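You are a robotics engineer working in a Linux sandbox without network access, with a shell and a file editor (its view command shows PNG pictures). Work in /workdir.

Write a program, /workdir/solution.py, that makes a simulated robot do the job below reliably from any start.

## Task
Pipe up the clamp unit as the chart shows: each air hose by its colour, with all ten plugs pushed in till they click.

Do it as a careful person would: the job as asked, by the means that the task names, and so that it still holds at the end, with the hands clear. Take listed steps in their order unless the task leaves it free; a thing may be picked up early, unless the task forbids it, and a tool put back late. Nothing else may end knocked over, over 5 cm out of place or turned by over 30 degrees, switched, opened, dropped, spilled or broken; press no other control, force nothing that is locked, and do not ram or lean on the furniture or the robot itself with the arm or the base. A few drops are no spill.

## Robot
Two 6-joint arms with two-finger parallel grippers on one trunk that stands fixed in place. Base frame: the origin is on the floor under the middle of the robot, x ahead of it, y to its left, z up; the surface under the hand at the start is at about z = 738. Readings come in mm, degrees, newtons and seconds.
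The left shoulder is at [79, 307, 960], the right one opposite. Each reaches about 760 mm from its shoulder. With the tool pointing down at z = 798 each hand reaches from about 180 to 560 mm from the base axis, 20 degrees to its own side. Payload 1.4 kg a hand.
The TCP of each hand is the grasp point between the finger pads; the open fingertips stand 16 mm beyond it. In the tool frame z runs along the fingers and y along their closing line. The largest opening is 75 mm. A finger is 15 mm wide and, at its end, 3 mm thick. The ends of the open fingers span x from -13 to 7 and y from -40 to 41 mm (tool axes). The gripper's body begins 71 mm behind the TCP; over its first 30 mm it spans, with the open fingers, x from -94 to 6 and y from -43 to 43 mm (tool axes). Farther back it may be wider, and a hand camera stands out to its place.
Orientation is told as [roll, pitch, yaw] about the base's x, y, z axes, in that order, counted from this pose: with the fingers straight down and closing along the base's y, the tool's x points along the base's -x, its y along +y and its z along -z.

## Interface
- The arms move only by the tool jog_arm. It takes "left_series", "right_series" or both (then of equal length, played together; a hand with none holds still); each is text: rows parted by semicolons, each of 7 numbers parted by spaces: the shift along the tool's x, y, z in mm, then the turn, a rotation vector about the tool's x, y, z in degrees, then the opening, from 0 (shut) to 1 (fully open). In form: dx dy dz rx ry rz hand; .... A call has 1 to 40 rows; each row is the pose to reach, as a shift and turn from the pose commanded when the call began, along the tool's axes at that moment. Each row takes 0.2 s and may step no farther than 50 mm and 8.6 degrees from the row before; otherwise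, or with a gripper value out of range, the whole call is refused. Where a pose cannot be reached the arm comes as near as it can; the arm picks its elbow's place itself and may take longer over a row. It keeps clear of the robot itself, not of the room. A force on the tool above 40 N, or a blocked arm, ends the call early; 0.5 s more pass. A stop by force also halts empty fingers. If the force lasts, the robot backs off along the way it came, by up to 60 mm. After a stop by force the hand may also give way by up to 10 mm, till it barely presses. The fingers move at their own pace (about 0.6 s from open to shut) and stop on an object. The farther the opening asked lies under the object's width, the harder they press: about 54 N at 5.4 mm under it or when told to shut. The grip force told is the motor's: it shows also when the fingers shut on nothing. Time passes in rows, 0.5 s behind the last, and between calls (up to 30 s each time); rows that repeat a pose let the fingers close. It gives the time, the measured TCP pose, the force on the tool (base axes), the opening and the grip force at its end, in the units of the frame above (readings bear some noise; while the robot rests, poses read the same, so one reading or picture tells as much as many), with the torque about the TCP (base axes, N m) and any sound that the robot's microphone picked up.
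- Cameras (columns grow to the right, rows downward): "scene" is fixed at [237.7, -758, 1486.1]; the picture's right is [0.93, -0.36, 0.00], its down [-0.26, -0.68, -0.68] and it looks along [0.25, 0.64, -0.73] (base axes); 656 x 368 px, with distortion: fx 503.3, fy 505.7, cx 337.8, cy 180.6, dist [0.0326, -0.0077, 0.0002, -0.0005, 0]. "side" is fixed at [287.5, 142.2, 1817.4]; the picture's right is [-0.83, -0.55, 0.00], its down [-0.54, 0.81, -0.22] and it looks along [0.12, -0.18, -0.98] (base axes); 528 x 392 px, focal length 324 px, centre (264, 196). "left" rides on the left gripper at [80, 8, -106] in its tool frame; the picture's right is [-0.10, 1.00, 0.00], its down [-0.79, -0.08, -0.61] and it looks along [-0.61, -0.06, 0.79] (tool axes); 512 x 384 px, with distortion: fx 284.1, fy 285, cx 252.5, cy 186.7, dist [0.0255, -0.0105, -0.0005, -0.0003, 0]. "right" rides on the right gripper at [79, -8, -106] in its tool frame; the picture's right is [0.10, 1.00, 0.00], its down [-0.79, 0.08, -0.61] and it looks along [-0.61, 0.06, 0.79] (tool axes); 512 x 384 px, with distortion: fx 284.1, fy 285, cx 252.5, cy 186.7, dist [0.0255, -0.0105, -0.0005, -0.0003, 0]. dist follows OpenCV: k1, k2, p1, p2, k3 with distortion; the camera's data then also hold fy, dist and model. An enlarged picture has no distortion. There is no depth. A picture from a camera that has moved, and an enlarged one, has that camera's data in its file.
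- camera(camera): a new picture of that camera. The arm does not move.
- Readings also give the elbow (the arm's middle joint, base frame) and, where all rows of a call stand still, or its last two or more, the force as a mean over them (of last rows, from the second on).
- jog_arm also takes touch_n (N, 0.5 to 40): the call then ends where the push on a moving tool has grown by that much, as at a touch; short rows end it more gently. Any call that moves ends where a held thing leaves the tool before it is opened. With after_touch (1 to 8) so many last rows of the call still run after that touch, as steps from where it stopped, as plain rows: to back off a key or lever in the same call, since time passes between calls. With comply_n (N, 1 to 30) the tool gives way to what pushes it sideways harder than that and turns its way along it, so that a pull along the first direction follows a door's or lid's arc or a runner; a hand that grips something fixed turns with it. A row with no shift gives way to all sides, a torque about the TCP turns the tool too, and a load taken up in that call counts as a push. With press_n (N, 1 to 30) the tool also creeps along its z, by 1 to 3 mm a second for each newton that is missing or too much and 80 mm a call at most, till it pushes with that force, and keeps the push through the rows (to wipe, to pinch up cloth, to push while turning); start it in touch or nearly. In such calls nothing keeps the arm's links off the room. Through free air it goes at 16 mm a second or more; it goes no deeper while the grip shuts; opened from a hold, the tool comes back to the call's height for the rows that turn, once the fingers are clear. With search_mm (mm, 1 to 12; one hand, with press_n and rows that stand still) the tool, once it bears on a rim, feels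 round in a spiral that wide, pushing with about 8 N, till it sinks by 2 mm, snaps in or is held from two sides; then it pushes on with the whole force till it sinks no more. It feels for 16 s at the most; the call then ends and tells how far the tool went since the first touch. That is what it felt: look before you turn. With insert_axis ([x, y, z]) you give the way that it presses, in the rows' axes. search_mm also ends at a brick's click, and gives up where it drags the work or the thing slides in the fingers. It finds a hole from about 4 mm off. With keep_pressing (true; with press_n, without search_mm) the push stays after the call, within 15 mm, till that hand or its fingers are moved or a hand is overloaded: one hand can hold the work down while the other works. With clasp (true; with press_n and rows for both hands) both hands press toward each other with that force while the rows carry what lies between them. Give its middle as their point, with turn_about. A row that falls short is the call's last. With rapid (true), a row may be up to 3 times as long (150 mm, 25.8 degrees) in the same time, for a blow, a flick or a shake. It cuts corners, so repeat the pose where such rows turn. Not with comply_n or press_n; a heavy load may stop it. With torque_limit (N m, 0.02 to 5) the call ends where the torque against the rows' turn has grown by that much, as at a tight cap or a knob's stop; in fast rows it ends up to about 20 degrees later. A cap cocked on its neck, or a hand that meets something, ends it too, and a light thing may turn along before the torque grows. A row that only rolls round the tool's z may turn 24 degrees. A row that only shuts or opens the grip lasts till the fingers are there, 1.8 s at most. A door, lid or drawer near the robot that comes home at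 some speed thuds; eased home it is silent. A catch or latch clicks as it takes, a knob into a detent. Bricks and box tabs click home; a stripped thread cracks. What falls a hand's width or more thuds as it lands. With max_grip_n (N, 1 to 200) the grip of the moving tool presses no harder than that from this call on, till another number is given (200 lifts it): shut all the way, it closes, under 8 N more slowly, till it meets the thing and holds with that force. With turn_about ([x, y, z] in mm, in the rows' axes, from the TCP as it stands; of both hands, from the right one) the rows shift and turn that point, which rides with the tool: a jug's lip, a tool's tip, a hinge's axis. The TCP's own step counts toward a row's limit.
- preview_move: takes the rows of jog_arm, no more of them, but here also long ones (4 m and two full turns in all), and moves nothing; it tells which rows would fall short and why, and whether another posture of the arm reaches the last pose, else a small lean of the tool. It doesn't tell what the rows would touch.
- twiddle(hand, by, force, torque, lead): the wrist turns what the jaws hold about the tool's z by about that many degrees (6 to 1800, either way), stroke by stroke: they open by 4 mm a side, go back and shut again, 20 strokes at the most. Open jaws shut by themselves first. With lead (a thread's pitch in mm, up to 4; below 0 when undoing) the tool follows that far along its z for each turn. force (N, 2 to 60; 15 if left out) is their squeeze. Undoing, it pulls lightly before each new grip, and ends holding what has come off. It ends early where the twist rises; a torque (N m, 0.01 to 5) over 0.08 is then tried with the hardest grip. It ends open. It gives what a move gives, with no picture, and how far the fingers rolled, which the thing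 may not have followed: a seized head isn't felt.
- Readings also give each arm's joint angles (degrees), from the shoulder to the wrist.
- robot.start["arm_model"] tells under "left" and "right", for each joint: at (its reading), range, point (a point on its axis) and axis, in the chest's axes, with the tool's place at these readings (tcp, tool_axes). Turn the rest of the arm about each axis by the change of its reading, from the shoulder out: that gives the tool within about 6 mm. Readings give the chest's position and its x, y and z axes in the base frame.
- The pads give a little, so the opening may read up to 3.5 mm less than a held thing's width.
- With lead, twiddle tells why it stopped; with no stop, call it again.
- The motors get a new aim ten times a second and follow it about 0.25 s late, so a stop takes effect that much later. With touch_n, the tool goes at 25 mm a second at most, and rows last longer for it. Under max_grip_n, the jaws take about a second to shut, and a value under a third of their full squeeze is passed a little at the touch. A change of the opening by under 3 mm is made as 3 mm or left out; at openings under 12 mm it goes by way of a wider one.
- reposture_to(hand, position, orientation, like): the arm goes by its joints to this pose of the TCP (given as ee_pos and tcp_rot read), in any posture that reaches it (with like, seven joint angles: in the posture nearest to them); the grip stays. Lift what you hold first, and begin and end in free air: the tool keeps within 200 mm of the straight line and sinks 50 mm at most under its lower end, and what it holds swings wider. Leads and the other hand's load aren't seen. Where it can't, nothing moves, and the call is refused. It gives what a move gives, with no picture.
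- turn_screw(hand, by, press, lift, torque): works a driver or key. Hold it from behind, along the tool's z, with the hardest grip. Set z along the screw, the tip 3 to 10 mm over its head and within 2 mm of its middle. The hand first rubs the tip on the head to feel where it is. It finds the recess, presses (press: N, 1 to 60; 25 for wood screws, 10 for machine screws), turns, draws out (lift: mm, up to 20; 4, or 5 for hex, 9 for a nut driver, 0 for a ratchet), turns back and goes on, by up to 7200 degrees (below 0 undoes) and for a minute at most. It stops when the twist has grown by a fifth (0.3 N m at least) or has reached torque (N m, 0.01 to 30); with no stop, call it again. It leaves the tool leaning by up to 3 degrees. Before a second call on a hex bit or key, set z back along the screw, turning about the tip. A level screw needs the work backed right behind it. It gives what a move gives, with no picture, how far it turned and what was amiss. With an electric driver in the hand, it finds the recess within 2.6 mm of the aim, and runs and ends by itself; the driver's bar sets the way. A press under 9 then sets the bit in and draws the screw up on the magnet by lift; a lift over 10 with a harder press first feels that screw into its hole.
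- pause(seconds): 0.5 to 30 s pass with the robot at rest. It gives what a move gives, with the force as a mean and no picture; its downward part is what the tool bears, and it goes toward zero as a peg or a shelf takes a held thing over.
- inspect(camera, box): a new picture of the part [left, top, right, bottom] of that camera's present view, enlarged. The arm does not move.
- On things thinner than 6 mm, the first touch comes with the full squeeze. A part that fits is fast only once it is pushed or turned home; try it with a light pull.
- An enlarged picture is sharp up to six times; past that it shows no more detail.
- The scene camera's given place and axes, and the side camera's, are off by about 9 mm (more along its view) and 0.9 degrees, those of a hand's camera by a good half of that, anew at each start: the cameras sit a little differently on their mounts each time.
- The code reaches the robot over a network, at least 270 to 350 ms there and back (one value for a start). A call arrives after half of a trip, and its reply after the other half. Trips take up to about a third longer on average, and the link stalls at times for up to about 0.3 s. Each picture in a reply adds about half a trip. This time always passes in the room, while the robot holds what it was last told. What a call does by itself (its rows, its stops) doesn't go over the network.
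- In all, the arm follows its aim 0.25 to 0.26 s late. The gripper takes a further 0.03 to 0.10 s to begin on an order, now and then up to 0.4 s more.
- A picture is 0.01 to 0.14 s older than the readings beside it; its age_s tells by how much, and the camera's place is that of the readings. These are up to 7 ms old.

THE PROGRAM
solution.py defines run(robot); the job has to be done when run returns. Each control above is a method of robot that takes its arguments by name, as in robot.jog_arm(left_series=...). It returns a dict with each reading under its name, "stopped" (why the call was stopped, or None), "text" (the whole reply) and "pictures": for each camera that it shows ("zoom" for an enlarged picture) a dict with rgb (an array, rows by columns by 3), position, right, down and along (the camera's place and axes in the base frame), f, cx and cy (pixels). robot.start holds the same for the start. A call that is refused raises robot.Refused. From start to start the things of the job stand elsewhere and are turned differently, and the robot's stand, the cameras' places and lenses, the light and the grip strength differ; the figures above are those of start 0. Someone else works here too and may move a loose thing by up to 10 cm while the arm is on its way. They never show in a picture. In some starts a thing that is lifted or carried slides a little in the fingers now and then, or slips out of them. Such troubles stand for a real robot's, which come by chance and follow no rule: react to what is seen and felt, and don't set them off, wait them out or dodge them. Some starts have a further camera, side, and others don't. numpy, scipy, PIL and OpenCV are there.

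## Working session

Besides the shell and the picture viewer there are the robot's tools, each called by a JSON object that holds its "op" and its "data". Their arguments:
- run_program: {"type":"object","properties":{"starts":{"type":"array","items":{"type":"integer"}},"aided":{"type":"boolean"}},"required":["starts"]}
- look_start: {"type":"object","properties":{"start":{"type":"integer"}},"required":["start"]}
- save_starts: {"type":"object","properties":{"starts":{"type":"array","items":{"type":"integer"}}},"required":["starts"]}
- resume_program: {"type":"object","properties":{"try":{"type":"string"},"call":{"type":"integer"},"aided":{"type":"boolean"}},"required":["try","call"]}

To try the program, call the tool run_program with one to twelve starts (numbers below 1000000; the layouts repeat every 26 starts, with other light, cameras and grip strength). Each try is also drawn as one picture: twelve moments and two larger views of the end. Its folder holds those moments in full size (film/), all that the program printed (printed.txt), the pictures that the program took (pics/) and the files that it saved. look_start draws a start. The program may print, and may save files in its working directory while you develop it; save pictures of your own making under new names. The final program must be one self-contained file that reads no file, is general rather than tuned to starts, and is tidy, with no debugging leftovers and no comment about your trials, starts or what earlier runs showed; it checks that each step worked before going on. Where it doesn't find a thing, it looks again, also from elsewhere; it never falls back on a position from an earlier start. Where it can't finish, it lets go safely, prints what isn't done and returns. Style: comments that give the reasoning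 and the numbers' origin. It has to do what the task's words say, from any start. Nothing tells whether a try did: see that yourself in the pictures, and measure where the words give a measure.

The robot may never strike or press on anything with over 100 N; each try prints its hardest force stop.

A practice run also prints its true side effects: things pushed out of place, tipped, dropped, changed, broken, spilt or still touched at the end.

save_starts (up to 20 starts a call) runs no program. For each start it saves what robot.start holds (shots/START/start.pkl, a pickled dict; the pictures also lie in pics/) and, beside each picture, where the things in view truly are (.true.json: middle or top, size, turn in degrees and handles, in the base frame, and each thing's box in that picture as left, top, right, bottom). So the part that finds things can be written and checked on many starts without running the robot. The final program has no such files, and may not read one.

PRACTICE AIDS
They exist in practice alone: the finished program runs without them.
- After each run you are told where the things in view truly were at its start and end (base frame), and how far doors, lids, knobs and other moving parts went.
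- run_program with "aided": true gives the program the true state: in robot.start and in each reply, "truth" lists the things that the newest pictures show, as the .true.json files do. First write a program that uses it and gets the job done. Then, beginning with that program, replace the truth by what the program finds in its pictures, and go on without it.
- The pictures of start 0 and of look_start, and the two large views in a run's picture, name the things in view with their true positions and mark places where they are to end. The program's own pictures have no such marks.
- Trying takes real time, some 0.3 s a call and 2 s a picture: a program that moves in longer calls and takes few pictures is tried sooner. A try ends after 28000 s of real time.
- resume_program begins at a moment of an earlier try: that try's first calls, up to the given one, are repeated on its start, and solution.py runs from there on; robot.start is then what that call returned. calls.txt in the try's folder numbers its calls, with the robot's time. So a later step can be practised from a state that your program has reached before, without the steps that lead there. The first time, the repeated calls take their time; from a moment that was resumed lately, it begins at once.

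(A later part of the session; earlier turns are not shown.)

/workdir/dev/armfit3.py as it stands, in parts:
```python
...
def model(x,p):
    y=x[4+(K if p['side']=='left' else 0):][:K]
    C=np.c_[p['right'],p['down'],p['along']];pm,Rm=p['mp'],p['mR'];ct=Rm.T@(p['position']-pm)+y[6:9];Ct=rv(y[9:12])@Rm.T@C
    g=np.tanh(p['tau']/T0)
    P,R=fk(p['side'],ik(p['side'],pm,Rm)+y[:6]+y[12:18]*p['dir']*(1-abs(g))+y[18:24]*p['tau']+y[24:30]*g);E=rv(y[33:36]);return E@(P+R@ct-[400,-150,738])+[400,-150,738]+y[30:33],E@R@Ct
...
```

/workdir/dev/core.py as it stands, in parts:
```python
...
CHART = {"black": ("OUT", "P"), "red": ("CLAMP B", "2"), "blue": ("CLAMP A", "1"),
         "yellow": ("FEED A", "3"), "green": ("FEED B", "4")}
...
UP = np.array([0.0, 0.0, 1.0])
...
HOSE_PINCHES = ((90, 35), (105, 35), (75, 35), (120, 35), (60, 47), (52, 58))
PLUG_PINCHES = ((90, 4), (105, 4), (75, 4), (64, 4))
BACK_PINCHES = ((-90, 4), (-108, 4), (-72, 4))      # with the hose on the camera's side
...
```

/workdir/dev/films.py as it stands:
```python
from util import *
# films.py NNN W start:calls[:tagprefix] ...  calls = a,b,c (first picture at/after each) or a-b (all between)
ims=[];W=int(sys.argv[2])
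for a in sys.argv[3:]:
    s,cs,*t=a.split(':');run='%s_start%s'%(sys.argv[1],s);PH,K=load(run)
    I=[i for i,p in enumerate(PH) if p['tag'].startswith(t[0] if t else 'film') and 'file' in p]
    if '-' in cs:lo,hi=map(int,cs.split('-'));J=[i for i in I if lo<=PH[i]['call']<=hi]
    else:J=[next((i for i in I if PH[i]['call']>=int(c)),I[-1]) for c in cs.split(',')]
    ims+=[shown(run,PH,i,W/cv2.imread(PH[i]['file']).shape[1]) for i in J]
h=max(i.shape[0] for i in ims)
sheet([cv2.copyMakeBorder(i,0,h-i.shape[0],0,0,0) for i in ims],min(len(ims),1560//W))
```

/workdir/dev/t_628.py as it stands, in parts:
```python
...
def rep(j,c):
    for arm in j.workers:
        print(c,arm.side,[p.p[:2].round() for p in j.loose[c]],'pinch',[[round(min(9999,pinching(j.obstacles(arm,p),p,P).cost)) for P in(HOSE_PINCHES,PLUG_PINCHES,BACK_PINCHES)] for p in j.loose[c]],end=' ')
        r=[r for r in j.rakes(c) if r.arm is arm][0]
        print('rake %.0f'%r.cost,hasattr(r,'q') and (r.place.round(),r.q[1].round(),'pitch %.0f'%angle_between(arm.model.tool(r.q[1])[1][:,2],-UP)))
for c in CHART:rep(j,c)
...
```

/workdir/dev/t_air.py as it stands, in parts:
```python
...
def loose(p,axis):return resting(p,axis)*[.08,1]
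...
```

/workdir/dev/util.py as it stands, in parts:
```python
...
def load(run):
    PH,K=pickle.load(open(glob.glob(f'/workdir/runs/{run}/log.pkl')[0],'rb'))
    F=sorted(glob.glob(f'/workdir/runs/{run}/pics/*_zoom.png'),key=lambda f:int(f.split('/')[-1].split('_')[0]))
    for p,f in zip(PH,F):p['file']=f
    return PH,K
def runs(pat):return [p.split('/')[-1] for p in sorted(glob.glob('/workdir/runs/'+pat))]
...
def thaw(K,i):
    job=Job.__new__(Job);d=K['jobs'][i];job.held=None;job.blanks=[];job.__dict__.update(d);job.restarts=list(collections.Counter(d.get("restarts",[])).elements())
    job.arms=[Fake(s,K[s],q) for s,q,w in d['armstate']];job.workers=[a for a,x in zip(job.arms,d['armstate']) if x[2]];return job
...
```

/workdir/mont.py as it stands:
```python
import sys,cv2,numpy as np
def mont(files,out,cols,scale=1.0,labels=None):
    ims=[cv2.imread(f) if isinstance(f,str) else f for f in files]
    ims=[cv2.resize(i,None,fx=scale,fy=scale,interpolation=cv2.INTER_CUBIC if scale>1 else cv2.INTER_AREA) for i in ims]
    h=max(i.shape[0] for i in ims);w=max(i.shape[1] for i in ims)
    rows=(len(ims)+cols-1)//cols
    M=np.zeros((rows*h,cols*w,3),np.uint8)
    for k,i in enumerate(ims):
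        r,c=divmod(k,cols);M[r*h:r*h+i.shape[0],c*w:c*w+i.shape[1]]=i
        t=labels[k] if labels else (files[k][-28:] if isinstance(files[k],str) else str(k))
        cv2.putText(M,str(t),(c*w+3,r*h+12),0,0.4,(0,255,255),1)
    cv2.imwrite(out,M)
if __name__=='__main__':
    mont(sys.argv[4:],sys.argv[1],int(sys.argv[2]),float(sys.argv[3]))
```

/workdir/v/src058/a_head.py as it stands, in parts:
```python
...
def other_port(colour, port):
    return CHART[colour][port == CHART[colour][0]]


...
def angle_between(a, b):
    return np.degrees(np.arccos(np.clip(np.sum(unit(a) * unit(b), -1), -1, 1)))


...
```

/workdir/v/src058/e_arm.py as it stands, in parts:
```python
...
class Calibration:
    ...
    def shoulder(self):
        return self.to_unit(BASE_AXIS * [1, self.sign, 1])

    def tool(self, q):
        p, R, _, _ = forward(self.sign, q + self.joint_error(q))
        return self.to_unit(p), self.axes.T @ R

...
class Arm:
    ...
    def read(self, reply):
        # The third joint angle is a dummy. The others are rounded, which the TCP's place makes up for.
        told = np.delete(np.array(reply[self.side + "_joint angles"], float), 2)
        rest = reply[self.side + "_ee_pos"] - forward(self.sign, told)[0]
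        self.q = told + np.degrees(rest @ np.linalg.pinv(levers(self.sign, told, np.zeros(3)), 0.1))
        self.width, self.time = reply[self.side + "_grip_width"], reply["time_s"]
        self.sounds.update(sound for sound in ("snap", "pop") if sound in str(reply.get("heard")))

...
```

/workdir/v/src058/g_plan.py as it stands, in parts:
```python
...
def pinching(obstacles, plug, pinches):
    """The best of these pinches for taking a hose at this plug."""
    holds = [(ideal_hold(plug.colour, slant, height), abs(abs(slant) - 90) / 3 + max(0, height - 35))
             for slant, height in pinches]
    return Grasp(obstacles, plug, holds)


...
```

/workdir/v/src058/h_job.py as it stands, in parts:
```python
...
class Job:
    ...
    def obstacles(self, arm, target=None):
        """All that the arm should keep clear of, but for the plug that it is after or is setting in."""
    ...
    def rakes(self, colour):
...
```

```bash
cd /workdir/dev; cat sim.py; cat > t_a.py <<'E'
from util import *
for run in sys.argv[1:]:
    PH,K=load(run)
    print(run,'origin',K['left'].origin,'sh',K['left'].shoulder(),K['right'].shoulder())
    for i,d in enumerate(K['jobs']):
        print(i,d['n'],' '.join('%s:%s'%(c[:3],'/'.join('%.0f,%.0f'%tuple(p.p[:2]) for p in sorted(v,key=lambda p:-p.p[1]))) for c,v in d['loose'].items() if len(v)==2),{k:v for k,v in d['burdens'].items() if v})
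E
OMP_NUM_THREADS=1 python3 t_a.py 058_start576 058_start588 058_start628; python3 films.py 058 390 576:0-330:"film choose" 
```

```text
# planning-level dry run: sim.py start[,start..] [seed]
from util import *
import core,collections
B=pickle.load(open('boards.pkl','rb'));az=lambda v:np.degrees(np.arctan2(v[...,1],v[...,0]))
class A(Fake):
    def pose(s):return s.model.tool(s.q)
    def resync(s):pass
    def move(s,w,pace=1):
        j=s.job
        if j.held and j.anchor(j.held.colour):
            q=np.vstack([np.linspace(a,b,25) for a,b in zip([s.q,*w],w)]);p,R=s.model.tool(q);P=p+R@j.held.p;X=R@j.held.axis;an=seated_plug(j.held.colour,j.anchor(j.held.colour))
            H=az(apply(turn(unit(np.cross(X,UP))*angle_between(X,UP)[:,None]),-R[:,:,2]));j.phi+=list(H-az(an.p-P));j.d+=list(norm(an.at(HOSE_END+30)-P-(HOSE_END+30)*X))
        s.q=np.array(w[-1]);s.width=17 if j.held else s.opening;return True
    def grip(s,o,*a,**k):s.opening=s.width=o
    sweeps=Arm.sweeps;distance=Arm.distance
    def photo(s,*a):return s.job
class J(Job):
    def prepare(s):pass
    def check_seats(s):pass
    def look_closely(s,*a):pass
    def check_hold(s,*a):pass
    def push(s,*a):pass
    press=push
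    def survey(s,w):
        for c in CHART:
            for p in s.loose[c]:p.score=1
            if len(s.loose[c])==1 and not s.anchor(c) and not s.standing(c):
                p=s.loose[c][0];s.loose[c]=lying(c,p.p,p.p+SPAN*unit(p.axis*[1,1,0]))
            elif s.anchor(c) and s.loose[c] and not s.standing(c) and not hasattr(s.loose[c][0],'ok'):
                f=port_top(s.anchor(c))*[1,1,0];w=heading(az(s.loose[c][0].p-f)+s.rng.normal()*s.spread);t=np.radians(45+s.rng.normal()*5)
                s.loose[c]=[Plug(c,f+(180+np.degrees(t))*w+21*UP,frame_round(np.cos(t)*UP-np.sin(t)*w,UP),1)];s.loose[c][0].ok=1;s.out.append('@%.0f'%az(w))
            s.bend(c)
        s.burdens={c:[] for c in CHART}
    def take(s,g):g.arm.q=g.q;s.held=g.hold;g.arm.width=17;g.arm.opening=0
    def enter(s,arm,port,side):arm.move([arm.model.joints(*tool_for(s.held,seated_plug(s.held.colour,port).p,UP,side))]);s.out.append('s%.0f'%az(side))
    def fetch(s,r):
        Job.fetch(s,r);p=r.arm.model.tool(r.q)[0];d=(p[-2]-p[1])*[.8,.8,0];s.loose[r.colour]=lying(r.colour,*[x.p+d for x in s.loose[r.colour]])
    def step(s,o):
        s.phi=[];s.d=[];s.spread=15 if isinstance(o,Grasp) else 4
        s.out.append('| %s%s:%s %.0f'%(o.colour[:3],'>'+o.port[0]+o.port[1:][-1:] if isinstance(o,Grasp) else ' '+type(o).__name__,o.arm.side[0] if hasattr(o,'arm') else '',o.cost))
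        try:Job.step(s,o)
        finally:
            if s.phi:
                ph=np.unwrap(s.phi,period=360);ph-=ph[0]//360*360
                if abs(ph-180).max()>110 or max(s.d)>212:s.out.append('!phi%.0f/d%.0f'%(abs(ph-180).max(),max(s.d)))
_lean=core.leaning
def lean(ob,held,spot,way,later):
    q=_lean(ob,held,spot,way,later);w=held.out_of(*ob.arm.model.tool(q));e=w.p+hanging_end(w.axis)-spot
    if norm(e)>45 or abs(az(way))>60:ob.arm.job.out.append('(aim%.0f miss%s lean%.0f/%.0f)'%(az(way),e.astype(int),az(w.axis),angle_between(w.axis,UP)))
    return q
core.leaning=lean
core.spot_end=lambda j,c,p:j.loose[c][0]
def lying(c,a,b):
    a,b=np.r_[a[:2],FLAT_RADIUS],np.r_[b[:2],FLAT_RADIUS];u=unit(b-a);m=(a+b)/2
    return [Plug(c,m-k*u*SPAN/2,frame_round(k*u,UP),1) for k in(1,-1)]
def make(k,seed=0):
    if k>=1000:
        K=load('%03d_start%d'%(k//1000,k%1000))[1];f=thaw(K,0);H={c:[p.p for p in f.loose[c]] if len(f.loose[c])==2 else B[k%1000%26][1][c] for c in CHART};f.curves={}
    else:b,H=B[k];f=fakejob(*b)
    j=J.__new__(J);j.__dict__.update(f.__dict__);j.arms=j.workers=[A(a.side,a.model) for a in f.arms]
    for a in j.arms:a.job=j
    j.rng=np.random.default_rng(k+1000*seed);j.fixed=[];j.watchers=[];j.sounds=set();j.held=None;j.tries=collections.Counter();j.out=[];j.phi=[];j.d=[]
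    j.loose={c:lying(c,*[np.minimum(p,[315,999,999]) for p in H[c]]) for c in CHART};return j
if __name__=='__main__':
  for k in map(int,sys.argv[1].split(',')):
    j=make(k,int(sys.argv[2]) if sys.argv[2:] else 0);t=time.time()
    core.print=lambda m:None if str(m).split()[0] in('taking','shifting','drawing','beginning') else j.out.append('<%s>'%str(m)[:26])
    j.survey([]);cr=' '.join('%.0f'%j.crowding(c,frozenset()) for c in CHART);t1=time.time()
    j.work();print(k,'n=%d'%len(j.seated),'[%s] %.0f+%.0fs'%(cr,t1-t,time.time()-t1),' '.join(j.out)[:900],flush=True)
058_start576 origin [438.4 -38.1 741.7] sh [-399.6  317.1  212.1] [-390.3 -290.9  214.8]
0 83 bla:171,130/154,-191 red:217,156/217,-167 blu:194,239/197,-84 yel:285,216/247,-103 gre:303,147/306,-174 {}
1 117 bla:150,11/143,-310 red:216,155/217,-167 blu:194,239/197,-84 yel:285,217/247,-103 gre:303,148/306,-174 {}
2 181 red:217,155/217,-167 blu:194,239/197,-83 yel:285,216/247,-103 gre:303,147/306,-174 {}
3 237 red:218,155/217,-167 blu:194,239/197,-83 yel:285,216/247,-103 gre:303,147/306,-174 {}
4 254 red:209,154/217,-167 blu:194,238/197,-84 yel:216,227/250,-93 gre:308,147/306,-174 {}
5 270 red:209,149/144,-164 blu:194,238/153,-79 yel:217,228/250,-93 gre:308,147/306,-174 {}
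6 303 red:171,11/204,-309 blu:194,240/129,-74 yel:217,227/250,-93 gre:309,148/306,-174 {}
7 361 blu:197,241/129,-73 yel:216,227/250,-93 gre:309,148/306,-174 {}
8 407 blu:198,240/129,-73 yel:217,227/250,-93 gre:309,148/306,-174 {}
9 440 blu:144,407/128,88 yel:235,227/250,-93 gre:309,148/306,-174 {}
10 503 yel:314,220/248,-93 gre:309,148/306,-174 {}
11 551 yel:314,220/248,-93 gre:309,149/306,-174 {}
12 564 yel:307,202/187,-96 gre:308,148/306,-174 {}
13 591 yel:166,37/186,-284 gre:309,148/306,-174 {}
14 646 gre:307,145/328,-176 {}
15 690 gre:307,145/328,-176 {}
16 694 gre:307,145/328,-175 {}
17 698 gre:307,145/328,-176 {}
18 702 gre:307,145/327,-176 {}
19 706 gre:307,145/328,-176 {}
20 710 gre:307,145/328,-176 {}
21 710 gre:307,145/328,-176 {}
058_start588 origin [438.5 101.6 741.4] sh [-326.4  279.8  213.8] [-491.2 -297.5  220.3]
0 87 bla:165,113/169,-208 red:235,125/210,-195 blu:191,206/199,-118 yel:242,295/341,-11 gre:324,98/294,-221 {'yellow': ['green']}
1 129 bla:153,335/137,13 red:235,125/210,-195 blu:192,205/199,-118 yel:243,295/341,-11 gre:325,98/294,-221 {'yellow': ['green']}
2 197 red:235,125/211,-198 blu:191,205/199,-118 yel:243,294/342,-11 gre:328,99/294,-222 {'yellow': ['green']}
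3 252 red:236,125/211,-198 blu:192,205/199,-118 yel:243,295/342,-11 gre:327,99/294,-222 {'yellow': ['green']}
4 284 red:157,289/164,-31 blu:192,205/199,-118 yel:242,295/343,-12 gre:327,99/294,-222 {'yellow': ['green']}
5 343 blu:190,205/199,-118 yel:244,295/343,-12 gre:332,98/294,-221 {'yellow': ['green']}
6 391 blu:191,205/199,-118 yel:244,295/343,-12 gre:331,98/294,-222 {'yellow': ['green']}
7 422 blu:191,205/199,-118 yel:152,334/135,21 gre:338,120/295,-199 {}
8 476 blu:191,205/199,-118 gre:338,120/295,-200 {}
9 532 blu:191,205/199,-118 gre:338,120/295,-200 {}
10 545 blu:191,205/199,-118 gre:342,120/295,-199 {}
11 558 blu:191,205/199,-118 gre:342,120/295,-200 {}
12 571 blu:191,205/199,-118 gre:342,120/295,-199 {}
13 621 gre:342,120/295,-199 {}
14 665 gre:342,120/295,-199 {}
15 669 gre:342,120/295,-199 {}
16 673 gre:342,120/295,-199 {}
17 677 gre:342,120/295,-199 {}
18 681 gre:342,120/295,-199 {}
19 685 gre:342,120/295,-199 {}
20 685 gre:342,120/295,-199 {}
058_start628 origin [439.8 -37.6 742.2] sh [-399.5  318.6  211.2] [-391.  -291.   214.4]
0 83 bla:169,128/153,-192 red:216,156/215,-168 blu:190,235/194,-85 yel:272,204/245,-104 gre:301,147/304,-174 {}
1 133 bla:141,401/118,84 red:216,156/215,-168 blu:191,235/194,-85 yel:272,204/245,-104 gre:302,147/304,-174 {}
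2 192 red:216,156/215,-168 blu:191,235/194,-85 yel:272,204/246,-104 gre:302,147/304,-174 {}
3 250 red:216,155/215,-168 blu:191,235/194,-86 yel:282,211/246,-103 gre:302,147/304,-175 {}
4 289 red:138,403/114,87 blu:191,235/194,-85 yel:282,211/246,-103 gre:302,147/304,-174 {}
5 346 blu:191,235/194,-85 yel:282,211/246,-103 gre:302,147/304,-175 {}
6 394 blu:191,235/194,-85 yel:282,210/246,-103 gre:302,147/304,-175 {}
7 426 blu:134,396/133,83 yel:282,210/246,-103 gre:302,147/304,-175 {}
8 483 yel:283,209/246,-103 gre:302,147/304,-175 {}
9 533 yel:283,209/246,-103 gre:302,147/304,-175 {}
10 546 yel:286,202/199,-103 gre:307,147/304,-175 {}
11 577 yel:285,200/199,-103 gre:306,146/304,-175 {}
12 618 yel:127,12/135,-311 gre:307,147/304,-175 {}
13 673 gre:306,146/327,-174 {}
14 696 gre:306,146/327,-173 {}
15 746 gre:307,146/327,-173 {}
16 758 gre:320,130/219,-178 {}
17 801 gre:112,-103/146,-417 {}
18 823 gre:112,-104/145,-418 {}
19 851 gre:103,-106/155,-416 {}
20 890 gre:103,-106/156,-417 {}
21 937 gre:103,-106/157,-417 {}
22 960 gre:103,-106/145,-427 {}
23 985 gre:103,-106/145,-427 {}
24 1010 gre:103,-106/146,-426 {}
25 1034 gre:103,-107/148,-427 {}
26 1061 gre:102,-106/153,-426 {}
27 1096 gre:103,-106/161,-423 {}
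28 1155  {}
29 1215  {}
```

View /workdir/v/a.png

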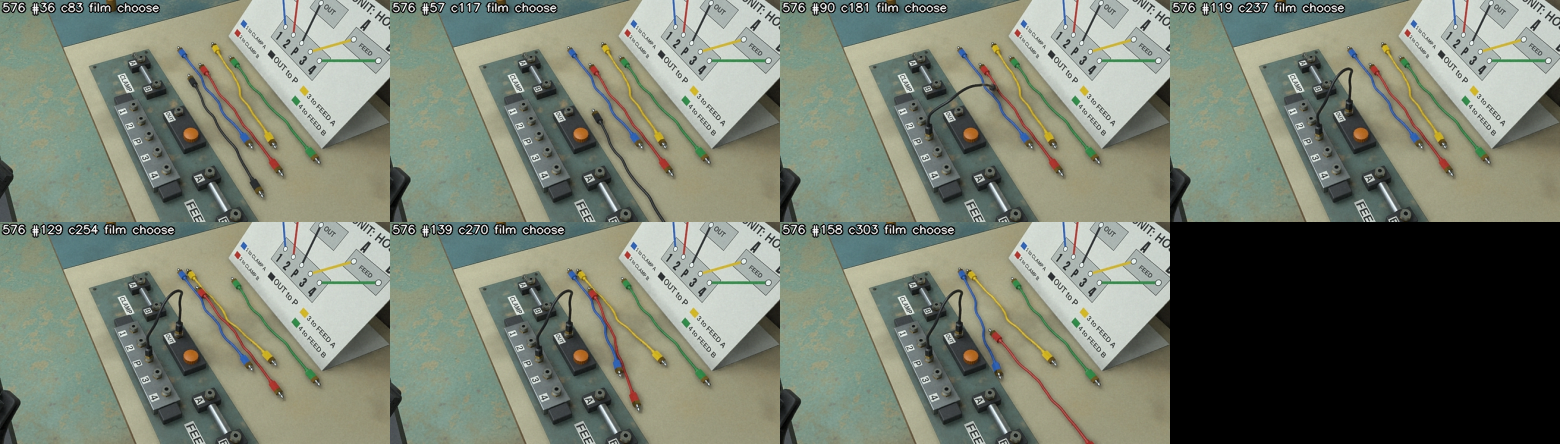

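```bash
cd /workdir/dev; cat > t_b.py <<'E'
from util import *
def rep(j,c):
    for arm in j.workers:
        print(' ',c,arm.side,[p.p[:2].round() for p in j.loose[c]],'pinch',[[round(min(9999,pinching(j.obstacles(arm,p),p,P).cost)) for P in(HOSE_PINCHES,PLUG_PINCHES,BACK_PINCHES)] for p in j.loose[c]],end=' ')
        r=[r for r in j.rakes(c) if r.arm is arm][0]
        print('rake %.0f'%r.cost,hasattr(r,'q') and (r.place.round(),r.q[1].round(),'pitch %.0f'%angle_between(arm.model.tool(r.q[1])[1][:,2],-UP)))
for a in sys.argv[1:]:
    run,I=a.split(':');PH,K=load(run)
    for i in map(int,I.split(',')):
        j=thaw(K,i);print(run,i);rep(j,'green')
E
OMP_NUM_THREADS=1 python3 t_b.py 058_start576:0,13,14 058_start588:0,7,9,14; ls -d ../runs/0[3-5]*_start* | python3 -c "
import sys
for l in sys.stdin:
    l=l.strip();k=l.split('start')[1]
    if k.isdigit() and int(k)%26 in(4,16):print(int(k)%26,l,open(l+'/printed.txt').read().strip().split('\n')[-1][:80])
"; cat ../src/b_kin.py
```

```text
058_start576 0
  green left [array([ 306., -174.]), array([303., 147.])] pinch [[9999, 9999, 9999], [9999, 9999, 9999]] rake 353 (array([309.,  86.,   0.]), array([ 17.,  92.,  32., -10.,  88.,  82.]), 'pitch 64')
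  green right [array([ 306., -174.]), array([303., 147.])] pinch [[9999, 9999, 9999], [9999, 9999, 9999]] rake 78 (array([ 327., -113.,    0.]), array([  7.,  89.,  39., -10.,  85.,  87.]), 'pitch 64')
058_start576 13
  green left [array([309., 148.]), array([ 306., -174.])] pinch [[9999, 9999, 9999], [9999, 9999, 9999]] rake inf False
  green right [array([309., 148.]), array([ 306., -174.])] pinch [[9999, 9999, 9999], [9999, 9999, 9999]] rake 57 (array([ 327., -115.,    0.]), array([ 16.,  89.,  39., -11.,  93., -89.]), 'pitch 64')
058_start576 14
  green left [array([307., 145.]), array([ 328., -176.])] pinch [[9999, 9999, 9999], [9999, 9999, 9999]] rake inf False
  green right [array([307., 145.]), array([ 328., -176.])] pinch [[9999, 9999, 9999], [9999, 9999, 9999]] rake inf False
058_start588 0
  green left [array([324.,  98.]), array([ 294., -221.])] pinch [[9999, 9999, 9999], [9999, 9999, 9999]] rake 16 (array([316., -49.,   0.]), array([10., 83., 45., -7., 86., 87.]), 'pitch 56')
  green right [array([324.,  98.]), array([ 294., -221.])] pinch [[9999, 9999, 9999], [9999, 9999, 9999]] rake inf False
058_start588 7
  green left [array([ 295., -199.]), array([338., 120.])] pinch [[9999, 9999, 9999], [9999, 9999, 9999]] rake 204 (array([340.,  60.,   0.]), array([ 1., 79., 45.,  4., 86., 87.]), 'pitch 48')
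  green right [array([ 295., -199.]), array([338., 120.])] pinch [[9999, 9999, 9999], [9999, 9999, 9999]] rake inf False
058_start588 9
  green left [array([ 295., -200.]), array([338., 120.])] pinch [[9999, 9999, 9999], [9999, 9999, 9999]] rake 203 (array([340.,  60.,   0.]), array([ 1., 79., 45.,  5., 86., 87.]), 'pitch 48')
  green right [array([ 295., -200.]), array([338., 120.])] pinch [[9999, 9999, 9999], [9999, 9999, 9999]] rake inf False
058_start588 14
  green left [array([ 295., -199.]), array([342., 120.])] pinch [[9999, 9999, 9999], [9999, 9999, 9999]] rake inf False
  green right [array([ 295., -199.]), array([342., 120.])] pinch [[9999, 9999, 9999], [9999, 9999, 9999]] rake inf False
4 ../runs/032_start4 seated 10 sim 1631 cpu 206 real 2635 pics 538
4 ../runs/035_start4 seated 10 sim 1708 cpu 258 real 2580 pics 494
16 ../runs/037_start302 seated 10 sim 1126 cpu 137 real 1885 pics 293
16 ../runs/038_start406 seated 10 sim 1961 cpu 436 real 3163 pics 679
16 ../runs/044_start406 seated 10 sim 1203 cpu 188 real 1988 pics 300
4 ../runs/045_start602 seated 5 sim 2125 cpu 804 real 3602 pics 675
16 ../runs/050_start614 seated 10 sim 1987 cpu 447 real 3775 pics 500
4 ../runs/052_start628 not done: green into FEED B, green into 4
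4 ../runs/058_start576 seated 8 sim 1549 cpu 583 real 3581 pics 366
16 ../runs/058_start588 seated 8 sim 1369 cpu 383 real 2954 pics 348
4 ../runs/058_start628 seated 10 sim 2464 cpu 758 real 4614 pics 639
# ---------------------------------------------------------------------------
# Kinematics in the base frame. The lengths and ranges are those of arm_model.
# ---------------------------------------------------------------------------
BASE_AXIS = np.array([60.0, -300.0, 960.2])        # right arm; the left one is its mirror image
SHOULDER, UPPER_ARM, FOREARM, WRIST = 20.0, 264.0, np.array([-60.0, 0, 245.0]), 74.2
HAND = np.array([44.0, 0, 166.1])
JOINT_LOW = np.array([-148, -88, 24, -88, 2, -118.0])      # but for the elbow, which is straight at 14
JOINT_HIGH = np.array([173, 118, 175, 88, 178, 118.0])
TOOL_DOWN = np.diag([-1.0, 1.0, -1.0])              # the tool's axes at roll = pitch = yaw = 0


def forward(sign, q):
    """TCP, tool axes, and a point on and the direction of each joint's axis.

    sign is 1 for the right arm and -1 for the left one."""
    a = np.moveaxis(np.radians(q), -1, 0)
    R1 = about(2, sign * a[0])
    R2, R3, R4 = (R1 @ about(1, angle) for angle in np.cumsum(a[1:4], 0))
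    R5 = R4 @ about(0, sign * (a[4] - np.pi / 2))
    R6 = R5 @ about(2, sign * a[5])
    base = np.broadcast_to(BASE_AXIS * [1, sign, 1], R1.shape[:-1])
    shoulder = base + SHOULDER * R1[..., 0]
    elbow = shoulder + UPPER_ARM * R2[..., 2]
    wrist = elbow + R3 @ FOREARM
    knuckle = wrist + WRIST * R4[..., 2]
    points = np.stack([base, shoulder, elbow, wrist, knuckle, knuckle], -2)
    axes = np.stack([sign * R1[..., 2], R1[..., 1], R1[..., 1], R1[..., 1],
                     sign * R5[..., 0], sign * R6[..., 2]], -2)
    return knuckle + R6 @ HAND, R6, points, axes


def inverse(sign, p, R):
    """Joint angles with the elbow up; not a number where the pose is out of reach."""
    w = p - R @ HAND - BASE_AXIS * [1, sign, 1]
    azimuth = np.arctan2(w[..., 1], w[..., 0])
    M = about(2, -azimuth) @ R
    pitch = np.arctan2(M[..., 0, 2], M[..., 2, 2]) % (2 * np.pi)
    swing = -np.arcsin(np.clip(M[..., 1, 2], -1, 1))
    N = about(0, -swing) @ about(1, -pitch) @ M
    roll = np.arctan2(N[..., 1, 0], N[..., 0, 0])
    out = np.hypot(w[..., 0], w[..., 1]) - SHOULDER - WRIST * np.sin(pitch)
    high = w[..., 2] - WRIST * np.cos(pitch)
    fore, crook = norm(FOREARM), np.arctan2(-FOREARM[0], FOREARM[2])
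    cosine = (out ** 2 + high ** 2 - UPPER_ARM ** 2 - fore ** 2) / (2 * UPPER_ARM * fore)
    bend = np.arccos(np.where(abs(cosine) <= 1, cosine, np.nan))
    lift = np.arctan2(out, high) - np.arctan2(fore * np.sin(bend), UPPER_ARM + fore * np.cos(bend))
    return np.degrees(np.stack([sign * azimuth, lift, bend + crook, pitch - lift - bend - crook,
                                sign * swing + np.pi / 2, sign * roll], -1))


def levers(sign, q, point):
    """How a point of the tool moves with each joint, in mm per radian (6 x 3)."""
    p, R, points, axes = forward(sign, q)
    return np.cross(axes, (p + R @ point)[..., None, :] - points)


def gravity_torque(sign, q):
    """Torque of the arm's own weight at each joint in N m, from rough link masses in kg."""
    _, R, points, axes = forward(sign, q)
    shoulder, elbow, wrist, knuckle = (points[..., i, :] for i in range(1, 5))
    links = [(1.5, (shoulder + elbow) / 2), (1.0, (elbow + wrist) / 2), (0.5, knuckle),
             (0.4, knuckle + 35 * R[..., 2]), (0.7, knuckle + R @ np.array([12.0, 0, 95]))]
    torque = np.zeros(np.shape(q))
    for link, (mass, centre) in enumerate(links, 2):
        moment = np.cross(centre[..., None, :] - points, -9.81e-3 * mass * UP)
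        torque[..., :link] += np.sum(moment * axes, -1)[..., :link]
    return torque
```

```bash
cd /workdir/dev; cat ../src/f_world.py
```

```text
# ---------------------------------------------------------------------------
# What stands in the way, and paths round it.
# ---------------------------------------------------------------------------
# Boxes in the unit's frame, as lowest and highest corner.
FIXTURES = np.array([
    [[-95, -405, -300], [700, 1500, 0]],            # the tables
    [[-50, -295, 0], [118, 295, PLATE_TOP]],
    [[-40, -146, 0], [20, 146, BLOCK_TOP]],         # manifold and its coils
    [[54, -58, 0], [108, 58, BLOCK_TOP]],           # regulator
    [[42, 118, 0], [95, 280, BLOCK_TOP]],           # clamp cylinder
    [[42, -280, 0], [95, -118, BLOCK_TOP]],         # feed cylinder
    [[-900, -1200, -300], [700, -590, 110]],        # the lathe to the right: bed
    [[300, -1200, -300], [900, -490, 420]],         # and headstock
    [[55, 475, 0], [300, 900, 55]],                 # parts on the table to the left
    [[300, 560, 0], [700, 1100, 300]],              # and their chart
], float)
CHART_FOOT, CHART_NORMAL, CHART_HALF_WIDTH, CHART_HEIGHT = 345.0, unit([-0.83, 0, 0.56]), 225.0, 265.0
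# The robot's own deck and trunk, in the base frame.
OWN_BODY = np.array([[[-300, -427, 792], [150, 427, 851]], [[-300, -100, 792], [-15, 100, 1600]]], float)
BODY_GAP = 14.0                                     # the robot refuses to come nearer to itself
LANDING, LANDED_HEIGHT = 225.0, 21.0                # where the free end of a begun hose rests, from its port


def hand_balls(opening):
    """Balls (x, y, z, radius) that fill the hand, in the tool frame; carved from pictures of it.

    A finger is a triangular plate, whose long back edge runs beside the hose of a held plug."""
    balls = [(-44, 0, -115, 30), (-74, 0, -104, 17), (-82, 0, -80, 12), (-6, 0, -80, 12),
             (5, 0, -123, 8), (25, 0, -123, 8), (45, 0, -123, 8), (63, 0, -123, 8)]     # with the camera's stalk
    for side in (-1, 1):
        balls += [(x, side * (opening / 2 + r - 1.5), z, r) for x, z, r in (
            (-3, -30, 10), (2, -5, 6.5), (4, 13, 3), (-3.5, 13, 3), (-12.5, 6, 3.5), (-22, -2.5, 5),
            (-32, -13, 6.5), (-43, -24.5, 8), (-56, -36.5, 10), (-71, -49, 11.5), (-83, -60, 13))]
        balls += [(x, side * min(opening / 2 + 15, 31), -62, 12) for x in (-6, -44)]       # its slide
        balls += [(x, side * 31, -81, 12) for x in (-6, -82)]
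    return np.array(balls, float)


def box_distance(points, boxes):
    outside = np.maximum(boxes[..., 0, :] - points, points - boxes[..., 1, :])
    return norm(np.maximum(outside, 0)) + np.minimum(outside.max(-1), 0)


def ball_distance(points, balls):
    """From each point to the nearest of the balls."""
    if len(balls) == 0:
        return np.full(points.shape[:-1], 1e3)
    flat, centres = points.reshape(-1, 3).astype(np.float32), balls[:, :3].astype(np.float32)
    squares = (flat ** 2).sum(1)[:, None] - 2 * flat @ centres.T + (centres ** 2).sum(1)
    return (np.sqrt(np.maximum(squares, 0)) - balls[:, 3].astype(np.float32)).min(1).reshape(points.shape[:-1])


def as_balls(points, radius):
    points = np.reshape(points, (-1, 3))
    return np.c_[points, np.full(len(points), radius)]


def arm_balls(arm, q, opening):
    """Centres (base frame) and radii of balls that fill the arm from the elbow on."""
    p, R, points, axes = forward(arm.sign, q)
    elbow, wrist, knuckle = (points[..., i, :] for i in (2, 3, 4))
    camera = arm.model.camera_place - 13 * arm.model.camera_axes[:, 2]
    hand = np.vstack([hand_balls(opening), [*camera, 17]])
    links = [(knuckle, 36), (knuckle - 58 * arm.sign * axes[..., 4, :], 40), (wrist, 48), (elbow, 55)]
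    links += [(wrist + k * (elbow - wrist), 45) for k in (0.25, 0.5, 0.75)]
    centres = np.concatenate([p[..., None, :] + hand[:, :3] @ np.swapaxes(R, -1, -2),
                              np.stack([centre for centre, _ in links], -2)], -2)
    return centres, np.r_[hand[:, 3], [radius for _, radius in links]]


def self_clearance(arm, q, opening=2 * CORNER_RADIUS):
    """How far a commanded posture is from those that the robot refuses, in mm; 3 mm count as a degree."""
    centres, radii = arm_balls(arm, q, opening)
    post = np.hypot(centres[..., 0] - BASE_AXIS[0], abs(centres[..., 1]) + BASE_AXIS[1]) - 45
    post = np.maximum(post, centres[..., 2] - 1010)
    body = (np.minimum(box_distance(centres[..., None, :], OWN_BODY).min(-1), post) - radii).min(-1) - BODY_GAP
    return np.minimum(body, 3 * np.minimum(q - JOINT_LOW, JOINT_HIGH - q).min(-1))


def fixture_distance(points):
    chart = np.maximum((points - [CHART_FOOT, 0, 0]) @ CHART_NORMAL,
                       np.maximum(abs(points[..., 1]) - CHART_HALF_WIDTH, points[..., 2] - CHART_HEIGHT))
    boxes = box_distance(points.astype(np.float32)[..., None, :], FIXTURES.astype(np.float32)).min(-1)
    return np.minimum(boxes, chart)


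class Obstacles:
    """The surroundings of one arm. Hard things must be kept clear of; soft ones (hoses) should be."""

    def __init__(self, arm, other, hard, arches, strangers, own, anchor, setbacks):
        self.arm, self.setbacks = arm, setbacks
        self.anchor = anchor                        # the port in which the hose in hand already sits, or None
        centres, radii = arm_balls(other, other.q, FULL_OPENING)
        upper_arm = np.linspace(*forward(other.sign, other.q)[2][1:3], 4)
        self.hard = np.vstack([as_balls([port_top(name) - 9 * UP for name in PORTS], 11),
                               as_balls(KNOB - 14 * UP, 18),
                               np.c_[arm.model.to_unit(centres), radii + 30][radii > 8],
                               as_balls(arm.model.to_unit(np.vstack([upper_arm, centres[radii < 5]])), 60), *hard])
        self.arches = as_balls(arches, HOSE_RADIUS)                     # finished hoses, in which the hand could catch
        self.strangers = np.vstack([np.zeros((0, 4)), *strangers])      # the hoses other than the one in hand
        self.soft = np.vstack([self.strangers, *own])

    def without_own(self):
        """The same, once the hose in hand has been lifted away."""
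        then = copy.copy(self)
        then.soft = self.strangers
        return then

    def balls(self, q, opening, load=None):
        """Centres and radii of the arm's balls in each posture. load holds further ones in the tool frame."""
        model = self.arm.model
        centres, radii = arm_balls(self.arm, q + model.joint_error(q), opening)
        if load is None:
            return model.to_unit(centres), radii
        p, R = model.tool(q)
        carried = p[..., None, :] + load[:, :3] @ np.swapaxes(R, -1, -2)
        return np.concatenate([model.to_unit(centres), carried], -2), np.r_[radii, load[:, 3]]

    def ball_gaps(self, centres, radii):
        """From each ball to the hard things, to the soft ones and to the arches."""
        hard = np.minimum(fixture_distance(centres), ball_distance(centres, self.hard))
        return np.array([hard, ball_distance(centres, self.soft), ball_distance(centres, self.arches)]) - radii

    def gaps(self, q, opening, load=None):
        return self.ball_gaps(*self.balls(q, opening, load)).min(-1)

    def unease(self, q, opening):
        """A cost for working in each posture: from tight room, a hidden plug and joints near their stops."""
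        cost = np.full(len(q), np.inf)
        valid = in_range(q, 2.5)
        q = q[valid]
        centres, radii = self.balls(q, opening, as_balls(np.linspace(self.arm.model.camera_place, 0, 9)[1:-1], 0))
        gaps, solid = self.ball_gaps(centres, radii), radii > 0
        hard, soft, arches = gaps[..., solid]
        in_sight = gaps[..., ~solid].min((0, 2))
        firmness = np.interp((centres[..., 2] - radii)[:, solid], (20, 80), (15, 3))    # a hose in the air gives way
        bulk = np.interp(radii[solid], (5, 12), (0.1, 1))               # the fingertips are steered by eye
        own = self_clearance(self.arm, q)
        cost[valid] = ((np.maximum(0, 10 - hard) ** 2 @ bulk) / 8 + 1e3 * np.maximum(0, -hard.min(1))
                       + np.clip(3 - soft, 0, 20).sum(1) + (firmness * np.clip(-soft, 0, 30)).max(1)
                       + np.minimum(0, arches.min(1)) ** 2 + 3 * np.clip(7 - in_sight, 0, 12)
                       + (np.maximum(0, 12 - np.minimum(q - JOINT_LOW, JOINT_HIGH - q)) ** 2).sum(1) / 5
                       + np.maximum(0, 25 - own) ** 2 / 20 + 1e3 * np.maximum(0, 5 - own))
        return cost

    def nearly(self, p, R, extra_cost=None):
        """An easy posture in free air that comes near this pose."""
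        noise = np.random.default_rng(0).normal(size=(1200, 6)) * np.linspace(0, 3, 1200)[:, None]
        places, axes = p + 30 * noise[:, :3], turn(10 * noise[:, 3:]) @ R
        q = self.arm.model.joints(places, axes)
        cost = self.unease(q, OPENING) + 5 * norm(noise) ** 2
        if extra_cost is not None:
            cost += extra_cost(places, axes)
        if cost.min() > IMPOSSIBLE:
            raise Trouble("no room for the %s arm to lift the hose" % self.arm.side)
        return q[cost.argmin()]

    def bad_luck(self, places, sides):
        """A cost for coming at places from these sides, if that has gone wrong before."""
        return sum((norm(where - places) < 25) * (20 + 40 * np.exp(-(angle_between(sides, side) / 20) ** 2))
                   for arm, where, side in self.setbacks if arm is self.arm)

    def step_out(self, opening):
        """A posture 40 mm on, on the straight way that best leads the hand out from among the hoses, and that way."""
        rng = np.random.default_rng(len(self.setbacks))
        p, R = self.arm.pose()
        ways, turns = unit(rng.normal(size=(400, 3)) + UP), rng.normal(size=(400, 3)) / 12
        lengths = np.array([8, 16, 28, 40, 55, 70, 90])[:, None, None]
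        q = self.arm.model.joints(p + lengths * ways, turn(lengths * turns) @ R)
        cost = self.unease(q.reshape(-1, 6), opening).reshape(len(lengths), -1)
        cost = (cost[:4].sum(0) + np.minimum(cost[4:], 300).sum(0) / 2 + 60 * norm(turns) - 30 * ways[:, 2]
                + 8 * self.bad_luck(p, ways))
        return (q[3, cost.argmin()], ways[cost.argmin()]) if np.isfinite(cost.min()) else (None, None)

    def path(self, start, goal, opening, load=None, extra_cost=None):
        """Joint waypoints from start to goal, the straight way bent at two places as needed."""
        arm, rng = self.arm, np.random.default_rng(len(self.setbacks))
        p, R = arm.model.tool(np.linspace(start, goal, 4))
        stations = 1.5 - 1.5 * np.cos(np.linspace(0, np.pi, 34))
        blend = np.stack([np.interp(stations, range(4), row) for row in np.eye(4)], 1)

        def judge(bends):
            corners = np.concatenate([np.broadcast_to(start, (len(bends), 1, 6)), bends,
                                      np.broadcast_to(goal, (len(bends), 1, 6))], 1)
            q = blend @ corners
            hard, soft, arches = self.gaps(q, opening, load)
            own = self_clearance(arm, q, opening)
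            places, axes = arm.model.tool(q)
            steps = norm(np.diff(places, axis=1)) + 1.5 * abs(np.diff(q, axis=1)).max(-1)
            # Friction takes the hand up to 20 mm off its path, so that much room is wanted.
            crowding = (np.maximum(0, 28 - hard) ** 2 / 25 + np.maximum(0, 22 - soft) ** 2 / 60
                        + np.maximum(0, 12 - arches) ** 2 / 5 + np.maximum(0, 18 - own) ** 2 / 20)
            if extra_cost is not None:
                crowding = crowding + extra_cost(places, axes)
            cost = (steps * (1 + (crowding[:, 1:] + crowding[:, :-1]) / 2)).sum(1)
            breach = sum(np.maximum(0, min(least, gap[0, [0, -1]].min() - leeway) - gap.min(1))
                         for gap, least, leeway in ((hard, 8, 1), (arches, -2, 4), (own, 4, 1)))
            return cost + 1e4 * (breach > 0) + 1e3 * breach, breach, cost / steps.sum(1).clip(1)

        straight = np.linspace(start, goal, 4)[1:3]
        _, breach, excess = judge(straight[None])
        if breach[0] == 0 and excess[0] < 1.2:
            return [goal]
        seeds = [straight] + [arm.model.joints(p[pair] + lift * UP, R[pair])
                              for lift in (0, 40, 90, 150) for pair in ([1, 2], [0, 3], [0, 2], [1, 3])]
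        bends = np.array([seed for seed in seeds if np.isfinite(seed).all()])
        for scatter in (14, 10, 7, 5, 3):
            best = bends[np.argsort(judge(bends)[0])[:5]]
            noise = rng.normal(size=(9, *best.shape)) * 0.6 + rng.normal(size=(9, len(best), 1, 6)) * 0.8
            bends = np.concatenate([best, *(best + scatter * noise * [0.6, 0.7, 0.9, 1.3, 1.3, 1.3])])
        cost, breach, _ = judge(bends)
        if breach[cost.argmin()] > 0:
            raise Trouble("no free way for the %s arm" % arm.side)
        return [*bends[cost.argmin()], goal]


def in_range(q, margin):
    return np.all((q > JOINT_LOW + margin) & (q < JOINT_HIGH - margin), -1)


def viewpoints(obstacles, target, distances):
    """Free postures with the target in the part of the picture above the fingers, and their sight lines."""
    model = obstacles.arm.model
    roll, pitch, yaw, distance = grid(range(-45, 46, 15), range(-60, 46, 15), range(-180, 180, 20), distances)
    R = Rotation.from_euler("xyz", np.c_[roll, pitch, yaw], degrees=True).as_matrix() @ TOOL_DOWN
    sight = R @ model.camera_axes @ unit([0, -0.35, 1])
    q = model.joints(target - distance[:, None] * sight - R @ model.camera_place, R)
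    keep = in_range(q, 5) & (sight[:, 2] < -0.3)
    q, sight = q[keep], sight[keep]
    hard, soft, _ = obstacles.gaps(q, 10.0)
    keep = (hard > 30) & (soft > 15) & (self_clearance(obstacles.arm, q) > 14)
    return q[keep], sight[keep]


def count_marks(arm, q):
    """How many of the unit's marks the hand camera would see well from each posture."""
    p, R = arm.model.camera(q)
    sight = unit(MARKS - p[:, None])
    local = sight @ R
    right, down = np.moveaxis(local[..., :2] / np.maximum(local[..., 2:], 0.01), -1, 0)
    clear_of_hand = down < np.minimum(0.3, 1.3 * abs(right) - 0.25)
    return np.sum((abs(right) < 0.78) & (down > -0.55) & clear_of_hand & (sight[..., 2] < -0.55), 1)


def hose_curve(a, b):
    """Points along the hose between two plugs: a Bezier curve of the hose's length."""
    t = np.linspace(0, 1, 41)[:, None]
    handle = np.linspace(10, 300, 30)[:, None, None]
    curves = (a.at(HOSE_END) * (1 + 2 * t) * (1 - t) ** 2 + b.at(HOSE_END) * (3 - 2 * t) * t ** 2
              + 3 * handle * t * (1 - t) * (a.axis * (1 - t) + b.axis * t))
    curves[..., 2] = np.maximum(curves[..., 2], HOSE_RADIUS)
    return curves[abs(norm(np.diff(curves, axis=1)).sum(1) - HOSE_LENGTH).argmin()]


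def trace_hose(view, colour, curve):
    """Shift the points of a guessed curve sideways onto the smoothest line of the hose's colour."""
    offsets = np.arange(-60, 61, 2.0)
    # Within some 50 mm of its plugs, a lying hose sags down to the table.
    sag = np.interp(norm(curve[:, None] - curve[[0, -1]]).min(1), (0, 50), (0, FLAT_RADIUS - HOSE_RADIUS))
    curve = np.c_[curve[:, :2], np.maximum(curve[:, 2] - sag, HOSE_RADIUS)]
    points = curve[:, None] + offsets[:, None] * unit(np.cross(UP, np.gradient(curve, axis=0)))[:, None]
    pixels = view.project(points)
    gain = lookup(blur(tint(view, colour), 1), pixels) * view.shows(pixels) - abs(offsets) / 600
    bends = (offsets[:, None] - offsets) ** 2 / 80
    total, links = -offsets ** 2 / 20, []
    for row in gain[1:]:
        links.append((total - bends).argmax(1))
        total = (total - bends).max(1) + row
    chosen = [(total - offsets ** 2 / 20).argmax()]
    for link in links[::-1]:
        chosen.append(link[chosen[-1]])
    return points[np.arange(len(curve)), chosen[::-1]]


def lies_under(view, colour, hose, other):
    """Whether a hose loses its colour where the other crosses it. Each is given by its two plugs and its curve."""
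    def middle_line(a, b, curve, start):
        corners = np.vstack([a.at(np.linspace(start, HOSE_END, 6)), curve, b.at(np.linspace(HOSE_END, start, 6))])
        return view.project(np.linspace(corners[:-1], corners[1:], 8).reshape(-1, 3))

    line, across = middle_line(*hose, BODY + 3), middle_line(*other, TIP)
    crossing = line[norm(line[:, None] - across).min(1) < 2 * view.f / norm(hose[0].p - view.p)]
    return len(crossing) > 0 and np.percentile(lookup(tint(view, colour), crossing), 30) < 0.5


def plug_balls(plug):
    return np.c_[plug.at(np.array([-21, -6, 1, 8, 20])), [4, 9, 9, 9, 5]]


def port_of(plug):
    """The port in which this plug stands, home or not, or None."""
    return next((port for port in PORTS
                 if plug.axis[2] > 0.9 and norm(plug.at(TIP + 4) - port_top(port)) < 13), None)


def seated_plug(colour, port):
    return Plug(colour, port_top(port) - COLLAR * UP, np.eye(3), 1.0)


def landed_plug(colour, port, place):
    """The free end of a hose that sits in this port. It stands on its tip, a degree flatter for each mm farther off."""
    outward = (place - port_top(port)) * [1, 1, 0]
    tilt = np.radians(np.clip(45 + norm(outward) - LANDING, 25, 58))
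    return Plug(colour, np.r_[place[:2], LANDED_HEIGHT], frame_round(UP - np.tan(tilt) * unit(outward), UP))


def spot_end(view, colour, port):
    """The free end of a hose that sits in this port, or None. Seen from behind, it is a mere blob of its colour."""
    angle, distance = grid(np.arange(-125, 125, 0.6), np.arange(-60, 55, 2.5) + LANDING)
    places = port_top(port) * [1, 1, 0] + distance[:, None] * heading(angle) + LANDED_HEIGHT * UP
    bodies = places + 5 * unit(UP - heading(angle))
    sight = unit(view.p - bodies)
    circle = heading(np.arange(0, 360, 20)) @ np.swapaxes(frame_round(sight, UP), 1, 2)
    core, rim, around = (lookup(tint(view, colour), view.project(bodies[:, None] + radius * circle)).mean(1)
                         for radius in (3, 6.5, 16))
    merit = ((core + 3 * rim) / 4 - around) * view.shows(view.project(bodies[:, None] + 16 * circle)).all(1)
    if colour == "black":                           # the unit's own corners would pass for it
        merit *= places[:, 0] > UNIT_EDGE
    # So would the other plug and the hose's bend above that, and brass nuts and collars for a yellow one.
    decoys = [(port_top(port) + height * UP, np.clip(height / 2, 14, 32)) for height in range(-10, 121, 13)]
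    decoys += [(port_top(name) + height * UP, 12) for name in PORTS for height in (-10, 5) if colour == "yellow"]
    for place, radius in decoys:
        merit *= norm(np.cross(place - bodies, sight)) > radius
    if merit.max() > 0.57:
        end = landed_plug(colour, port, places[merit.argmax()])
        return Plug(colour, end.p, end.R, 0.6)
```

```bash
cd /workdir/dev; cat > t_c.py <<'E'
from util import *
rows=[];n=0
for run in runs('04[4-9]_*')+runs('05[018]_*'):
    try:PH,K=load(run)
    except Exception as e:continue
    J=K['jobs']
    for a,b in zip(J,J[1:]):
        new=b['seated']-a['seated']
        if len(new)!=1:continue
        port=list(new)[0];col=[c for c in CHART if port in CHART[c]][0]
        if other_port(col,port) in a['seated']:continue
        n+=1
        for c in CHART:
            if c!=col and len(a['loose'][c])==2==len(b['loose'][c]) and c in a['curves'] and c in b['curves']:
                A,B=[sorted([p.p for p in d['loose'][c]],key=lambda p:p[1]) for d in(a,b)]
                ca,cb=[d['curves'][c] if d['curves'][c][0,1]<d['curves'][c][-1,1] else d['curves'][c][::-1] for d in(a,b)]
                rows.append((run,port,c,np.array([A[0][0],ca[10,0],ca[20,0],ca[30,0],A[1][0]]),np.array([B[0][0],cb[10,0],cb[20,0],cb[30,0],B[1][0]])))
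D=np.array([r[4]-r[3] for r in rows]);X=np.array([r[3] for r in rows])
print(n,len(rows))
for lo,hi in((100,170),(170,200),(200,230),(230,260),(260,290),(290,350)):
    m=(X.mean(1)>lo)&(X.mean(1)<=hi);d=D[m].max(1);e=D[m].min(1)
    print(lo,hi,m.sum(),'max>10 %.2f >20 %.2f >40 %.2f >70 %.2f'%tuple((d>t).mean() for t in(10,20,40,70)),'all>10 %.2f'%(e>10).mean(), 'reach>320 %.2f'%(((X+D)[m]>320)&(D[m]>8)).any(1).mean())
for r in rows:
    if (r[4]-r[3]).max()>45:print(*r[:3],r[3].round(),(r[4]-r[3]).round())
E
OMP_NUM_THREADS=1 python3 t_c.py | cut -c1-150 | head -70; python3 films.py 058 390 588:87,391,422,532,545,558,571,665:"film choose"
```

```text
419 957
100 170 215 max>10 0.07 >20 0.03 >40 0.01 >70 0.00 all>10 0.00 reach>320 0.00
170 200 165 max>10 0.10 >20 0.03 >40 0.00 >70 0.00 all>10 0.00 reach>320 0.00
200 230 156 max>10 0.11 >20 0.05 >40 0.02 >70 0.00 all>10 0.01 reach>320 0.00
230 260 161 max>10 0.29 >20 0.14 >40 0.02 >70 0.01 all>10 0.00 reach>320 0.01
260 290 136 max>10 0.32 >20 0.17 >40 0.03 >70 0.01 all>10 0.00 reach>320 0.01
290 350 112 max>10 0.18 >20 0.14 >40 0.01 >70 0.00 all>10 0.02 reach>320 0.12
044_start505 FEED A green [289. 253. 269. 248. 221.] [ -2.  42.  27.  53. 115.]
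044_start8 FEED B black [147. 142. 148. 165. 182.] [129.  78.  52.  28.  -2.]
044_start8 FEED B red [230. 217. 220. 218. 213.] [47.  9.  0. -2. -0.]
045_start502 1 yellow [272. 262. 252. 266. 259.] [ 0. -0.  7. 18. 46.]
048_start502 2 black [158.  99. 215. 102. 162.] [ -0.  60. -56.  52.   0.]
048_start571 3 green [263. 280. 285. 285. 297.] [84. 31. 19. 17.  0.]
048_start580 3 red [231. 228. 223. 215. 214.] [49. 63. 69. 63. 37.]
050_start505 1 yellow [197. 233. 246. 250. 252.] [ 2.  3. -0. 11. 53.]
051_start616 1 red [202. 208. 210. 212. 218.] [ 48.  -1.  -6.  -9. -52.]
058_start576 1 yellow [250. 227. 233. 235. 235.] [-2. 35. 34. 45. 79.]
058_start578 3 green [289. 245. 225. 217. 213.] [23. 52. 41. 28.  0.]
```

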